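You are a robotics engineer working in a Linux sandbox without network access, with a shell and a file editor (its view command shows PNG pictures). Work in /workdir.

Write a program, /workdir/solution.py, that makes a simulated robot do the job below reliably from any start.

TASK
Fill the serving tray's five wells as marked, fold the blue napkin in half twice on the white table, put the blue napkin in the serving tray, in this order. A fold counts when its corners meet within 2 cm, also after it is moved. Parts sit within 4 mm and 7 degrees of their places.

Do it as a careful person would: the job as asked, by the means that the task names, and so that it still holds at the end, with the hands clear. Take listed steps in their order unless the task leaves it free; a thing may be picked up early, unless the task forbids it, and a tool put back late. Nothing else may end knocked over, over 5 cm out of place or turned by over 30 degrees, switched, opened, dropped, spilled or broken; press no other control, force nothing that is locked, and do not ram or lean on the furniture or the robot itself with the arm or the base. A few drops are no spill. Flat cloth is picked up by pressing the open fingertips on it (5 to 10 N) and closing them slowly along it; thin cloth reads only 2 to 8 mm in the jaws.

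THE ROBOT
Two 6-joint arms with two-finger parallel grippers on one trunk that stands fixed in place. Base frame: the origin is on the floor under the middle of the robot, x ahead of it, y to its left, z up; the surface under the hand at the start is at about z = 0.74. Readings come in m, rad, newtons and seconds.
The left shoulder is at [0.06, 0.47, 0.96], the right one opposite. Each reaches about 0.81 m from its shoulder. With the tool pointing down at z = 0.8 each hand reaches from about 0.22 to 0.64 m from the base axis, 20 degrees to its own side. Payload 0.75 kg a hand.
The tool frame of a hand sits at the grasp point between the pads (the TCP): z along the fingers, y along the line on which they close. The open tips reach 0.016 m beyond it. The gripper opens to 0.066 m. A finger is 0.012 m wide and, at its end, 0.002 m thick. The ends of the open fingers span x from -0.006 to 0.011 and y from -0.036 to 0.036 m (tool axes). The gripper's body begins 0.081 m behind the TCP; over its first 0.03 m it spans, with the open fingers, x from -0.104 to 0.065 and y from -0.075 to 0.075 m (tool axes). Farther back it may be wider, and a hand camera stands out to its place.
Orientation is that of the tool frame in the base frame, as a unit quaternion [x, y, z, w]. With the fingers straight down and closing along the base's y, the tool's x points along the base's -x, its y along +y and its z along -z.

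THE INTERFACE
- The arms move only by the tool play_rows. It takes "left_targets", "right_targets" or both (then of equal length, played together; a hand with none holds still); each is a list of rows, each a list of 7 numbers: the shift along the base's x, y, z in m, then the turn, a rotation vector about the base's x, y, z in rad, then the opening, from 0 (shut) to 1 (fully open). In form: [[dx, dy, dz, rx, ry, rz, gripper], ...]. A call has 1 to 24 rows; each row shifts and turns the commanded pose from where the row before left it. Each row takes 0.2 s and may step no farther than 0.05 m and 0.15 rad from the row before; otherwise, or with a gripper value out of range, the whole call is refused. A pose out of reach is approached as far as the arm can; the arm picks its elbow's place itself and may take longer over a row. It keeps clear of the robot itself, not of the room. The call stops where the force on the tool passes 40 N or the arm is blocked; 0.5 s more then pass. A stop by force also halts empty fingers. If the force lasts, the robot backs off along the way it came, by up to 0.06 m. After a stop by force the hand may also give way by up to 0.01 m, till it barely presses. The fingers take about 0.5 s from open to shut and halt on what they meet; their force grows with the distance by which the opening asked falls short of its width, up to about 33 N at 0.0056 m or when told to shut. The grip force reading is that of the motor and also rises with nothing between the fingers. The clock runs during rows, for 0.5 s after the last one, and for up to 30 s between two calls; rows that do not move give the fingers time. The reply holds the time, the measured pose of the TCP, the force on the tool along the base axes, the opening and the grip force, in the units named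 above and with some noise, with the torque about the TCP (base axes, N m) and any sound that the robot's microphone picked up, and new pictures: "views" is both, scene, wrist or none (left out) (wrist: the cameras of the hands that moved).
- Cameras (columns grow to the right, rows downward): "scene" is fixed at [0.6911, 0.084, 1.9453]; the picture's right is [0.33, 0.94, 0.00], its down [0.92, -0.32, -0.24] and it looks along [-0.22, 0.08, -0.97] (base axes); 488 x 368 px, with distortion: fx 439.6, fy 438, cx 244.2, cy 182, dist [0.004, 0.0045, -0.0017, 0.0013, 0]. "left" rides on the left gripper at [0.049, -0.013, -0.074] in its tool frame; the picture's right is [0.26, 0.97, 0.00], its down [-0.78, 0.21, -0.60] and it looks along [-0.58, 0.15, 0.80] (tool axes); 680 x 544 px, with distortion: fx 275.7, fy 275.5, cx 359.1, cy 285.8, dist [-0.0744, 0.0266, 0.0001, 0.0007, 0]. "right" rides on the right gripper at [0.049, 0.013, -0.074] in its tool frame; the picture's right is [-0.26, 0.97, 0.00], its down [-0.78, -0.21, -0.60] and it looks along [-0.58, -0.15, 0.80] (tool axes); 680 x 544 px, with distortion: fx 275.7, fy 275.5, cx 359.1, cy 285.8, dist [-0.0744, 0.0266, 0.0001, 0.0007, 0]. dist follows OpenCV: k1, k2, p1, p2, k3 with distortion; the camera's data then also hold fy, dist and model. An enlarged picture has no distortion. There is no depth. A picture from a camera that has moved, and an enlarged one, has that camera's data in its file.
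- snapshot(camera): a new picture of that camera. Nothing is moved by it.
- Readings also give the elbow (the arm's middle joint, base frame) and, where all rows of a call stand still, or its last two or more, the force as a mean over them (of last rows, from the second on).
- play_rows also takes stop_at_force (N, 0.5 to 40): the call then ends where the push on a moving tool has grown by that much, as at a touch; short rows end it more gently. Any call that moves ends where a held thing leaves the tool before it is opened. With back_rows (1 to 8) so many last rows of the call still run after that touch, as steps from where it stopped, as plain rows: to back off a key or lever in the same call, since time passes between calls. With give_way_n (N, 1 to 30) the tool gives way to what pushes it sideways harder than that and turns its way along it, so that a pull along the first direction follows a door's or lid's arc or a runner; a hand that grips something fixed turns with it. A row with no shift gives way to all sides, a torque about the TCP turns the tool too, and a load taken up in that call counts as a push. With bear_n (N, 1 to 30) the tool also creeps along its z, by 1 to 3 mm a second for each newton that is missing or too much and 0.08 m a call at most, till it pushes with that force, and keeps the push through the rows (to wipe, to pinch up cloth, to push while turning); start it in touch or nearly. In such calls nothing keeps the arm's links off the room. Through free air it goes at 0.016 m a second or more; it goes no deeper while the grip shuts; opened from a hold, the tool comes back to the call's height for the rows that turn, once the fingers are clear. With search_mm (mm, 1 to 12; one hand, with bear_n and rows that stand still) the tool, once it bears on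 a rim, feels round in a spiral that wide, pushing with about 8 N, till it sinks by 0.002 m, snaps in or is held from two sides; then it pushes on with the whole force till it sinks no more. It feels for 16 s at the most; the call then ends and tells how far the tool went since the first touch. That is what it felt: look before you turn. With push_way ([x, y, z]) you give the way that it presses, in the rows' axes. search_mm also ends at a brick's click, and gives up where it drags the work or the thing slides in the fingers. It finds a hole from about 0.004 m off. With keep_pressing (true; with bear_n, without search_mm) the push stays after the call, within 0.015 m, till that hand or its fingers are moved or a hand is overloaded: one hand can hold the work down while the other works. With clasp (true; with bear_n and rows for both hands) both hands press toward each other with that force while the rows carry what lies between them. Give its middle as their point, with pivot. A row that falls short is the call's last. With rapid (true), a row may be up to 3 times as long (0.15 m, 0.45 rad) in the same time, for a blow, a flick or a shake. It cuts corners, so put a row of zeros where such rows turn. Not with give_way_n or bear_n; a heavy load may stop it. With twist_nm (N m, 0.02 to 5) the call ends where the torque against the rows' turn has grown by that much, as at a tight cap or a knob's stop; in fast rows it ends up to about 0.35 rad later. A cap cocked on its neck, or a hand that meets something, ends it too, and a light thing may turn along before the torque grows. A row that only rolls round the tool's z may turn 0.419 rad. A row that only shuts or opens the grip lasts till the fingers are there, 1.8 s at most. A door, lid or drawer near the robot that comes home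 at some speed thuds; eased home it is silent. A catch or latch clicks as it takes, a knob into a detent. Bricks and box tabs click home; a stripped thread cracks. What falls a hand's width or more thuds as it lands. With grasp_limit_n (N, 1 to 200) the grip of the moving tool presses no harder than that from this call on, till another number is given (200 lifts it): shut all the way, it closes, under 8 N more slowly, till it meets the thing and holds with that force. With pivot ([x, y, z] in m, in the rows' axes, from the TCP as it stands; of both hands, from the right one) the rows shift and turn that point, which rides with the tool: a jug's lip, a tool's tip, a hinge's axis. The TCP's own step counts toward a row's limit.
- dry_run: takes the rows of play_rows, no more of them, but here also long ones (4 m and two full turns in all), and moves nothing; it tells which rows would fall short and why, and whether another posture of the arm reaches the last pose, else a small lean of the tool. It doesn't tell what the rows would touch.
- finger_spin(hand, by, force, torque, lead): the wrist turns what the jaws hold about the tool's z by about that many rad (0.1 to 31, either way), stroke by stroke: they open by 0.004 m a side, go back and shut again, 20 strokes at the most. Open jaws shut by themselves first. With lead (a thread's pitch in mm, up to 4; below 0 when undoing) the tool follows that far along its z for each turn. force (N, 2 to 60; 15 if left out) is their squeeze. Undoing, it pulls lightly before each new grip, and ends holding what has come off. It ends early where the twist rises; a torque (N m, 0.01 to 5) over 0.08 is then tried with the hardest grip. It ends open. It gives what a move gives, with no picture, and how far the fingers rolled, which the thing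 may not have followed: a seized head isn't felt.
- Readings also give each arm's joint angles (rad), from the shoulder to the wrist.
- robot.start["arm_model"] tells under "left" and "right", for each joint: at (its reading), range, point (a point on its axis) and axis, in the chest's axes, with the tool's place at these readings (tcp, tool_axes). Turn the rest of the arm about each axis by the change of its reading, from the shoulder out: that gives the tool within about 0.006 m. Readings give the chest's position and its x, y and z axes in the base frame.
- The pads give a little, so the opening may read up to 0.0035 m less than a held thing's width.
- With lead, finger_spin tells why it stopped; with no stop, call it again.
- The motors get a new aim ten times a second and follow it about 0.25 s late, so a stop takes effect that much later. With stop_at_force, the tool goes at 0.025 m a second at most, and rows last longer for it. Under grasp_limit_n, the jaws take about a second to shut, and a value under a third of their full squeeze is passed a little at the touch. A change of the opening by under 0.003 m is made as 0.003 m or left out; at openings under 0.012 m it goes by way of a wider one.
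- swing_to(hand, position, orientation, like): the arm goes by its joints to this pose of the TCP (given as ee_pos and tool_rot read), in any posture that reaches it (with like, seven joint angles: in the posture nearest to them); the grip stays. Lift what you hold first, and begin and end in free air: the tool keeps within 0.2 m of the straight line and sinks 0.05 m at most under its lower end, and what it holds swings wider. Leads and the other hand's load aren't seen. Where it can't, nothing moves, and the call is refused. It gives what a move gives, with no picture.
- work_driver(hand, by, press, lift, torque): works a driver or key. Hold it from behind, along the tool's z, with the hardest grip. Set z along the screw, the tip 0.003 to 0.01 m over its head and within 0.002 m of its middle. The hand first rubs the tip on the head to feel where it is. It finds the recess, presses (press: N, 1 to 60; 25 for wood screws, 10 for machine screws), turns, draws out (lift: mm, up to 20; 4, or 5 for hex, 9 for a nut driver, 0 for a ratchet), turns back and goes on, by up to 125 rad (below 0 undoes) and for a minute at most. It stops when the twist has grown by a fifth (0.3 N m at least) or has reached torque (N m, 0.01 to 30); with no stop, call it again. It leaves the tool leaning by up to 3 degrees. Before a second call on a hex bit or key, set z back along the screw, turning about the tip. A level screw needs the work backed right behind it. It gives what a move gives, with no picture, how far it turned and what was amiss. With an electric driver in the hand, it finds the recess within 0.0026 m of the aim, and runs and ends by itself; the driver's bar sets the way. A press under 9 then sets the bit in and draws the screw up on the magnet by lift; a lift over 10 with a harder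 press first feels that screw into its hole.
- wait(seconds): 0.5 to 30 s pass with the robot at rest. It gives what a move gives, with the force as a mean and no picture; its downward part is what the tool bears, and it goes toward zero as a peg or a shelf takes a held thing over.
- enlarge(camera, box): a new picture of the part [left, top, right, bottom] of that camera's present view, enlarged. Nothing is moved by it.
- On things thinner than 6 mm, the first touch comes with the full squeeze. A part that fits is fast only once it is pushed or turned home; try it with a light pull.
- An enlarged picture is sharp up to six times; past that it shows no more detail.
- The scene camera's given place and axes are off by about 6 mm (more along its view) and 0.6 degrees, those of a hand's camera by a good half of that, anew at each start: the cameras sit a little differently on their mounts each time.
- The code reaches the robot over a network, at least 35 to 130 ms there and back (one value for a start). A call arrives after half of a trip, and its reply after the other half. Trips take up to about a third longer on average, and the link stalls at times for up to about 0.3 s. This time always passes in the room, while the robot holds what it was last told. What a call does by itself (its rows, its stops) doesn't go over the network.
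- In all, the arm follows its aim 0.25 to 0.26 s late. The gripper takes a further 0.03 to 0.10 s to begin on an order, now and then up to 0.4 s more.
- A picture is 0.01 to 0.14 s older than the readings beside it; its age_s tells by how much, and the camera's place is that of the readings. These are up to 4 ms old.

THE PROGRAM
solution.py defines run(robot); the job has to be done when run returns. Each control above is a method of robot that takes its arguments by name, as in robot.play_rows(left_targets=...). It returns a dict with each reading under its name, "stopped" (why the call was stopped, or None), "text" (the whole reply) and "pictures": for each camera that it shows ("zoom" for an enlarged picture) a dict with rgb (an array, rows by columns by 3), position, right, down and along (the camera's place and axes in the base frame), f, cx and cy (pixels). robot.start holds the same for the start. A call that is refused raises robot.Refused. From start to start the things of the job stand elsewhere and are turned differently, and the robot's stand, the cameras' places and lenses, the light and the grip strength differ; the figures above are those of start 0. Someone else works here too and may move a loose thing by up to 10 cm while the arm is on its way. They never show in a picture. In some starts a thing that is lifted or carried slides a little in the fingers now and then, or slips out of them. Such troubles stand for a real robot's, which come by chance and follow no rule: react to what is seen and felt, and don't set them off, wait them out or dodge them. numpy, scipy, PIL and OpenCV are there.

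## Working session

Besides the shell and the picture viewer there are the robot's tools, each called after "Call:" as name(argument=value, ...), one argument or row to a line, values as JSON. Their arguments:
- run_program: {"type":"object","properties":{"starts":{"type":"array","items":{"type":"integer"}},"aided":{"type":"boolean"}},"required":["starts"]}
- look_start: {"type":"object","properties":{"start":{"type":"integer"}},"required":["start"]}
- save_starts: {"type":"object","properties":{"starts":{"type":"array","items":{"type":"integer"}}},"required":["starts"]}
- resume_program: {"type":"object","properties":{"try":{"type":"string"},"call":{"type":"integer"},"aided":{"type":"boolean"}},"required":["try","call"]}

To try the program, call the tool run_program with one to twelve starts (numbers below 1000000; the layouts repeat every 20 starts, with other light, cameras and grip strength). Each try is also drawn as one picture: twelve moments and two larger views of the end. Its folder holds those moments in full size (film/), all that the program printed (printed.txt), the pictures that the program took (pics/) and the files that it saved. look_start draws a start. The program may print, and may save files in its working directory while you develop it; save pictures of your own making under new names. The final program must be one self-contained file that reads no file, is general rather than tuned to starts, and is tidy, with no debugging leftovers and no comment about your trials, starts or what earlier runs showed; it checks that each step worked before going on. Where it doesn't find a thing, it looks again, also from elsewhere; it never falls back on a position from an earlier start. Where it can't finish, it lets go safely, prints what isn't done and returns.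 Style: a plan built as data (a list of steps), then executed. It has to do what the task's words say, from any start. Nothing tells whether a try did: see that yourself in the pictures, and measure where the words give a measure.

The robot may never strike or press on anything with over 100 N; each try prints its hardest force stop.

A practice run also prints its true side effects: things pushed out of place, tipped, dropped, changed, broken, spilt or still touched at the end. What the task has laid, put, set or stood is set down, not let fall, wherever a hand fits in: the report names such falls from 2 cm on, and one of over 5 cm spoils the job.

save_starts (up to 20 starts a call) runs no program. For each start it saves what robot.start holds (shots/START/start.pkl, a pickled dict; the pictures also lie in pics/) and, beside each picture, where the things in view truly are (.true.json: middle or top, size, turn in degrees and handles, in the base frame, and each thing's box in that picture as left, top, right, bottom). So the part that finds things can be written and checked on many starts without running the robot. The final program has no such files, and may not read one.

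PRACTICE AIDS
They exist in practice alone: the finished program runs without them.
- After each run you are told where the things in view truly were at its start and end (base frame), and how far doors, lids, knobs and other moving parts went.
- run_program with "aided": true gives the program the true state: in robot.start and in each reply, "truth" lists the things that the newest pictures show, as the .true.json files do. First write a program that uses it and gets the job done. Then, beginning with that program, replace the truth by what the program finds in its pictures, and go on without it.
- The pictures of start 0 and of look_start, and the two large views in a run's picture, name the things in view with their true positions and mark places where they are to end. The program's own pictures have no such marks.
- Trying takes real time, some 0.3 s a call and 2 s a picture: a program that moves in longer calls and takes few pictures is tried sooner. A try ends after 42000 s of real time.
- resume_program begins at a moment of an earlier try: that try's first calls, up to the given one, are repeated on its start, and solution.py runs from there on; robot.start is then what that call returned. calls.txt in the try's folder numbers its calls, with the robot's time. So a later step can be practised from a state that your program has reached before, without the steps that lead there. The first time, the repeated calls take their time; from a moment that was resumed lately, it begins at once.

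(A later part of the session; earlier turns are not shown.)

```bash
cd /workdir; cat src/c_cloth_see.py src/z_dev.py dev/base.py dev/e4.py dev/build.sh dev/pic.py
```

```text
# ---------------------------------------------------------------- seeing the napkin

CLOTH_Z = TABLE_Z + 0.0015
CHECK_LOOK = (0.85, 0.52, 0.17, 0.25)
WORK_AREA = ((0.16, -0.42), (0.86, 0.62))


class Map:
    """A picture redrawn as seen from straight above, on a level plane; rows run along x and columns along y."""

    def __init__(self, view, low, high, height, cell=0.001):
        self.low, self.cell, self.height = np.array(low[:2], float), cell, height
        axes = [np.arange(a, b, cell) for a, b in zip(low[:2], high[:2])]
        self.points = grid(*axes, [height]).reshape(len(axes[0]), len(axes[1]), 3)
        pixels = view.project(self.points)
        self.seen = view.sees(pixels, 0)
        self.rgb = view.colour(pixels, 0.5) * self.seen[..., None]
        bright = self.rgb[self.seen] if self.seen.any() else np.ones((1, 3))
        self.white = np.median(bright[bright.min(1) >= np.percentile(bright.min(1), 85)], 0)
        self.shade = self.rgb / np.maximum(self.white, 1)

    def place(self, columns_rows):
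        cells = np.asarray(columns_rows, float).reshape(-1, 2)[:, ::-1]
        return np.c_[self.low + cells * self.cell, np.full(len(cells), self.height)]

    def cells(self, points):
        return ((np.asarray(points)[..., :2] - self.low) / self.cell)[..., ::-1]

    def blueness(self):
        red, _, blue = np.moveaxis(self.shade, -1, 0)
        return (blue - red) / (blue + red + 0.1)


def check_edges(plan):
    """The outlines of the napkin's dark squares."""
    dark = plan.blueness() > 0.27
    red = cv2.GaussianBlur(plan.shade[..., 0], (0, 0), 0.8)
    slope = np.stack(np.gradient(cv2.GaussianBlur(red, (0, 0), 1.2))[::-1], -1)
    edges = Edges()
    for outline in cv2.findContours(dark.astype(np.uint8), cv2.RETR_LIST, cv2.CHAIN_APPROX_NONE)[0]:
        if cv2.contourArea(outline) * plan.cell ** 2 < 4e-4:
            continue
        cells = outline[::8, 0].astype(np.float32)
        outward = unit(sample(slope, cells))
        offsets = np.arange(-4, 4.1, 0.25)
        rise = np.maximum(np.gradient(sample(red, cells[:, None] + outward[:, None] * offsets[:, None]), axis=1), 0)
        weights = np.maximum(rise - 0.5 * rise.max(1, keepdims=True), 0) + 1e-9
        cells = cells + outward * ((weights * offsets).sum(1) / weights.sum(1))[:, None]
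        across = np.c_[outward[:, ::-1], np.zeros(len(cells))]
        edges += Edges(plan.place(cells), np.cross(UP, across), [CHECK_LOOK] * len(cells))[rise.sum(1) > 0.2]
    return edges


class Napkin:
    """The napkin as it lies in a picture: its outline, its four corners (anticlockwise) and its pattern."""

    def __init__(self, view, height=CLOTH_Z):
        self.plan = plan = Map(view, *WORK_AREA, height)
        blue = cv2.GaussianBlur(plan.blueness(), (0, 0), 1.0)
        lit = plan.shade[..., 2] > 0.3
        cloth = cv2.morphologyEx(((blue > 0.06) & lit).astype(np.uint8), cv2.MORPH_CLOSE, np.ones((5, 5)))
        labels, count = ndimage.label(cv2.morphologyEx(cloth, cv2.MORPH_OPEN, np.ones((3, 3))))
        darks = ndimage.sum((blue > 0.27) & lit, labels, np.arange(count + 1))
        if darks[1:].max(initial=0) * plan.cell ** 2 < 0.003:
            raise Trouble("the napkin is not in sight")
        self.mask = ndimage.binary_fill_holes(labels == 1 + darks[1:].argmax())
        outline = cv2.findContours(self.mask.astype(np.uint8), cv2.RETR_EXTERNAL, cv2.CHAIN_APPROX_NONE)[0][0]
        self.outline = plan.place(outline)
        self.area = self.mask.sum() * plan.cell ** 2
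        box = plan.place(cv2.boxPoints(cv2.minAreaRect(outline)))
        self.middle = box.mean(0)
        along = heading(box[1] - box[0])
        diagonals = [level(along + np.pi / 4 + quarter * np.pi / 2) for quarter in range(4)]
        self.corners = np.array([self.outline[(self.outline @ diagonal).argmax()] for diagonal in diagonals])
        self.sides = np.linalg.norm(np.roll(self.corners, -1, 0) - self.corners, axis=1)
        self.edges = check_edges(plan)

    def side_toward(self, direction):
        """The two corners of the side that faces this way."""
        index = ((self.corners + np.roll(self.corners, -1, 0)) @ direction).argmax()
        return self.corners[index], self.corners[(index + 1) % 4]

    def inside_of(self, side, inset):
        """The point this far in from the middle of a side."""
        middle, along = np.mean(side, 0), unit(side[1] - side[0])
        inward = np.cross(UP, along)
        near = self.outline[(abs((self.outline - middle) @ along) < 0.02) & (abs((self.outline - middle) @ inward) < 0.04)]
        return middle + inward * (inset + np.median((near - middle) @ inward))


# ---- development aids
import time, os, pickle
np.set_printoptions(precision=1, suppress=True, linewidth=200)
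T0 = time.time()
CALLS = [0]
TRUTH = {}
LOG = open("log.txt", "w") if "runs" in os.getcwd() else None
def say(*a): print(*a, file=LOG, flush=True)
def note(*a): say("   ", *a)
def trace(body, reply, plans):
    odd = [l for l in reply["text"].split("\n") if not l.startswith(("left_", "right_", "chest", "t:")) and "joints allow" not in l]
    o = f'[{CALLS[0]}] t={reply["t"]:.1f} ({time.time()-T0:.0f})'
    for arm in plans: o += f' | {arm.name[0]} {1e3*arm.tool[:3,3]} F{arm.force} T{100*arm.torque} w{1e3*arm.width:.1f}'
    say(o, *odd, reply["stopped"] or "")
class Spy:
    def __init__(s, robot):
        s._r = robot; s.start = robot.start; s.Refused = robot.Refused; s.log = [("start", {}, robot.start)]; s._see(robot.start)
    def _see(s, r):
        seen = set()
        for t in r.get("truth") or []:
            if t["name"] not in seen: TRUTH[t["name"]] = t; seen.add(t["name"])
    def __getattr__(s, name):
        def call(**k):
            r = getattr(s._r, name)(**k); CALLS[0] += 1; s._see(r); s.log.append((name, k, r)); return r
        return call
def nap(tag=""):
    t = TRUTH.get("blue napkin")
    if t is None: return
    c = np.array(t["own_corners"]); d = lambda i, j: round(1e3 * np.linalg.norm(c[i] - c[j]))
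    say("    NAPKIN", tag, (1e3 * c).round().astype(int).tolist(), t["top_z"], t["lies_open"], "d03 d12 d01 d23 d02 d13", d(0, 3), d(1, 2), d(0, 1), d(2, 3), d(0, 2), d(1, 3)); return c
def start_number():
    import re
    return int(re.search(r"start(\d+)", os.getcwd()).group(1))


PARK = {"left": pose([0.24, 0.56, 1.0], pointing_down(0.0)), "right": pose([0.24, -0.50, 1.0], pointing_down(0.0))}
DOWN = [0, 0, -1]
def table_points(low=(0.24, -0.34), high=(0.72, 0.24)):
    return grid([low[0], high[0]], [low[1], high[1]], [TABLE_Z])
def park(body, arms, yaw=0.0):
    body.move({a: [a.leaning(raised(a.tool @ pose([0, 0, -0.03]), max(0, 0.90 - a.tool[2, 3])), spare=0.01), pose(PARK[a.name][:3, 3], pointing_down(yaw * (1 if a.name == "right" else -1)))] for a in arms}, step=0.049)
def look(body, tag, height=CLOTH_Z):
    n = Napkin(body.scene_view(table_points()), height); nap(tag)
    note("seen", (1e3 * n.corners[:, :2]).round().tolist(), 1e3 * n.sides, round(n.area / 0.131, 3)); return n
class Grip:
    def __init__(s, tool, opening, inward=None, sweep=0.0, tilt=(0, 0)):
        s.tool, s.opening, s.inward, s.sweep, s.tilt = tool, opening, np.zeros(3) if inward is None else inward, sweep, np.radians(tilt)
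    def at(s, share):
        """pose when the fingers have come this share of their way"""
        angle = s.tilt[0] + share * (s.tilt[1] - s.tilt[0])
        return nudged(s.tool, np.r_[s.inward * s.sweep * share * s.opening / 2, angle * np.cross(s.inward, UP)], apply(s.tool, TIP))
def pinch(body, napkin, grips, force, tilt=0.9, hover=0.012, via=None, lift=0.04):
    body.move({a: (via or {}).get(a, []) + [a.leaning(raised(g.at(0), 0.08))] for a, g in grips.items()}, {a: g.opening for a, g in grips.items()}, rest=1, views="wrist")
    for a in grips: a.take_bearings(body.hand_view(a), lambda eye: napkin.edges)
    goals = {}
    for a, g in grips.items():
        t = g.at(0); out = level(a.bearing(t[:3, 3]))
        goals[a] = nudged(t, np.r_[UP * hover - 0.002 * out, np.radians(tilt) * np.cross(UP, out)], apply(t, TIP))
    body.settle(goals, within=(0.0015, 0.006), tries=3)
    body.grip({a: g.opening for a, g in grips.items()}, rows=10, bear_n=force, push_way=DOWN, views="wrist")
    for a, g in grips.items():
        t = g.at(0); e = gap(t, a.tool); note("pressed", a.name, 1e3 * e[:3], np.degrees(e[3:]))
    ways, widths = {}, {}
    for a, g in grips.items():
        widths[a] = list(np.linspace(g.opening, 0.013, 8)[1:]) + [0.0] * 4
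        ways[a] = [raised(nudged(a.aim, gap(g.at(0), g.at(1 - w / g.opening))), 1e-4 * ((i + 1) % 2)) for i, w in enumerate(widths[a])]
    body.play(ways, widths, bear_n=force, push_way=DOWN, views="wrist")
    for a, g in grips.items():
        e = gap(g.at(1), a.tool); note("closed", a.name, 1e3 * e[:3], np.degrees(e[3:]), "WIDTH", round(a.width * 1e3, 1))
    body.move({a: raised(a.tool, lift) for a in grips}, step=0.02, rest=1, views="wrist")
    for a in grips: a.aim = a.reading
    return all(a.width > 0.0012 for a in grips)
def carry(body, spots, origin, end, length, roll, extra=0.03, over=0.0, brush=None, ratio=1.15):
    rel = {a: inverse(origin) @ t for a, t in spots.items()}
    def at(frame): return {a: a.leaning(frame @ rel[a]) for a in spots}
    def go(frames, step, **k):
        poses = [at(f) for f in frames]; body.move({a: [p[a] for p in poses] for a in spots}, step=step, **k)
    def back(d, h, r=0.0): return end @ pose([-d, 0, h], turn([0, r, 0]))
    run = ratio * length + extra
    top = raised(origin, length + 0.012 + over); start = back(run, length + 0.012 + over)
    go([raised(origin, 0.1), top] + [between(top, start, k / 4) for k in range(1, 5)], 0.025, rest=2, views="both"); nap("hanging")
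    go([back(run - 0.01, length - 0.012), back(run / 2, length / 2), back(extra, 0.022, roll), back(0, 0.012, roll)], 0.02, rest=1)
    for a in spots: a.aim = a.reading
    go([back(0, 0.014, roll)], 0.02, rest=1, views="both"); nap("laid")
    for a in spots: a.aim = a.reading
    body.grip({a: 0.014 for a in spots})
    if brush is None:
        go([back(-0.022, 0.018, roll), back(-0.03, 0.05, roll / 2), back(-0.02, 0.1)], 0.015, views="wrist")
    else:
        body.move({a: [nudged(a.tool, np.r_[0.02 * brush[a] + 0.004 * UP, 0, 0, 0]), nudged(a.tool, np.r_[0.03 * brush[a] + 0.04 * UP, 0, 0, 0])] for a in spots}, step=0.015, views="wrist")
def flat(point, yaw): return pose([point[0], point[1], TABLE_Z], turn(UP * yaw))
def outer_corner(n, corner, axes):
    near = n.outline[np.linalg.norm(n.outline - corner, axis=1) < 0.03] - corner
    return corner + sum(axis * (near @ axis).max() for axis in axes)
def edge_along(n, point, direction):
    """where the outline crosses the ray"""
    rel = n.outline - point; hit = rel[(abs(rel @ np.cross(UP, direction)) < 0.012) & (rel @ direction > 0)]
    return point + direction * np.median(hit @ direction)
def run(robot):
    try: trial(robot)
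    except Trouble as t: say("TROUBLE", t)
def fold1(body, end, opening=0.047, shift=0.0):
    L, R = body.left, body.right
    park(body, (L, R), 0.8); n = look(body, "start")
    pts = {L: n.inside_of(n.side_toward(level(np.pi / 2)), 0.018) + [shift, 0, 0], R: n.inside_of(n.side_toward(level(-np.pi / 2)), 0.018) - [shift, 0, 0]}
    across = heading(pts[R] - pts[L]); spots = {}
    for a, yaw in ((L, across), (R, across + np.pi)):
        t = tip_at(pts[a], pointing_down(yaw)); spots[a] = a.leaning(t, t[:3, 1], 0.006)
    if not pinch(body, n, {a: Grip(t, opening) for a, t in spots.items()}, 4): raise Trouble("FAILED pinch 1")
    carry(body, spots, flat((pts[L] + pts[R]) / 2, across - np.pi / 2), flat(end, np.pi), 0.181 - opening / 2, np.radians(15))
def corners(): return np.array(TRUTH["blue napkin"]["own_corners"]) * 1e3
def trial(robot):
    s = start_number(); body = Body(Spy(robot)); L, R = body.left, body.right; rng = np.random.default_rng(s + 100)
    fold1(body, (0.31, -0.035), shift=(0, 0.002, -0.002)[s % 3])
    park(body, (L, R), 1.6); n = look(body, "fold1", TABLE_Z + 0.003)
    for k, (a, y) in enumerate(((R, -0.075), (L, 0.075), (R, -0.115), (L, 0.07), (R, -0.08))):
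        i = s * 5 + k
        force, opening, rows = (3, 6, 10, 16)[i % 4], (0.052, 0.058, 0.065)[i % 3], (7, 17)[(i // 12 + i // 4) % 2]
        inset, angle = rng.choice([0.010, 0.022]), rng.choice([0, 0, 0, 22]); y += rng.uniform(-0.005, 0.005)
        spot = edge_along(n, np.array([0.40, y, TABLE_Z + 0.003]), level(0)) - [inset, 0, 0]
        t = tip_at(spot, pointing_down(np.pi + np.radians(angle))); t = a.leaning(t, t[:3, 1], 0.012)
        side = 1 if a is L else -1
        via = [pose([0.42, 0.2 * side, 0.9], pointing_down(-2.4 * side))] if k < 2 else []
        body.move({a: via + [a.leaning(raised(t, 0.07))]}, {a: opening}, rest=1, views="wrist")
        if k < 2: a.take_bearings(body.hand_view(a), lambda eye: n.edges)
        out = level(a.bearing(t[:3, 3]))
        body.settle({a: nudged(t, np.r_[UP * 0.012 - 0.002 * out, np.radians(0.9) * np.cross(UP, out)], apply(t, TIP))}, within=(0.002, 0.007), tries=2)
        c0 = corners()
        body.grip({a: opening}, rows=9, bear_n=force, push_way=DOWN, views="wrist"); e = gap(t, a.tool)
        def work(widths, turned=None, **k):
            way = [raised(a.aim if turned is None else turned[j], 1e-4 * ((j + 1) % 2)) for j in range(len(widths))]
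            body.play({a: way}, {a: list(widths)}, push_way=DOWN, views="wrist", **k)
        work(list(np.linspace(opening, 0.013, rows + 1)[1:]) + [0.0] * 4, bear_n=force); c1 = corners(); w1 = a.width; w2 = None
        if w1 > 0.007:
            tip = apply(a.reading, TIP); trick = i % 2
            turned = [nudged(a.aim, np.r_[0, 0, 0, a.aim[:3, 0] * np.radians(min(j + 1, 4) * 7)] if trick else np.r_[0, 0, 0, UP * np.radians(min(j + 1, 4) * 7)], tip) for j in range(9)]
            work([0.017] * 5 + [0.0] * 4, turned, bear_n=3); w2 = (trick, round(1e3 * a.width, 1))
            low = nudged(a.tool, -gap(turned[0], turned[-1]) * 4 / 3, apply(a.tool, TIP))
        else: low = a.tool
        body.move({a: raised(low, 0.045)}, step=0.02, rest=2, views="wrist"); c2 = corners(); w3 = a.width; a.aim = a.reading
        body.move({a: raised(low, 0.004)}, step=0.02)
        body.grip({a: 0.0}, rows=6, bear_n=force, push_way=DOWN)
        work(list(np.linspace(0.013, opening, 8)) + [opening], bear_n=force)
        body.move({a: [raised(t, 0.04), a.leaning(raised(t, 0.09) @ pose([0, 0, 0]))] + [pose([0.42, 0.16 * side, 0.86], t)]}, views="wrist"); c3 = corners()
        d = lambda c: np.array([np.linalg.norm(c[0] - c[1]), np.linalg.norm(c[2] - c[3])])
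        say("TRIAL", s, k, a.name[0], f"F{force} o{opening} r{rows} in{inset} a{angle} y{1e3*y:.0f} err", 1e3 * e[:3], np.degrees(e[3:]), "w", round(1e3 * w1, 1), w2, round(1e3 * w3, 1), "gather B,T", d(c0) - d(c1), "lift", d(c1) - d(c2), "left", d(c0) - d(c3))
#!/bin/bash
cd /workdir; cat src/[a-y]_*.py src/z_dev.py "$@" > solution.py; python3 -m py_compile solution.py
"""usage: pic.py COLS WIDTH run:starts:kind:indices ...   e.g. 007:3,4:zoom:-1"""
import sys, glob, os, cv2; sys.path.insert(0,'/workdir/dev')
from tile import tile
if os.path.exists('/workdir/dev/t.png'): os.remove('/workdir/dev/t.png')
ims=[]
for a in sys.argv[3:]:
    run,starts,kinds,idx=a.split(':')
    for s in starts.split(','):
      for kind in kinds.split(','):
        d=glob.glob(f'/workdir/runs/{run}_start{s}*')
        d=[x for x in d if x.endswith(f'start{s}')] or d
        fs=sorted(glob.glob(d[0]+f'/pics/*_{kind}.png'))
        for i in (range(len(fs)) if idx=='all' else map(int,idx.split(','))):
            if not -len(fs)<=i<len(fs): continue
            im=cv2.imread(fs[i]); im=cv2.LUT(im,((__import__('numpy').arange(256)/255)**0.8*255).astype('uint8')); cv2.putText(im,f's{s} {os.path.basename(fs[i])[:-4]}',(4,24),0,0.8*im.shape[1]/680,(0,255,255),2,cv2.LINE_AA); ims.append(im)
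tile(ims,'/workdir/dev/t.png',int(sys.argv[1]),int(sys.argv[2]))
```

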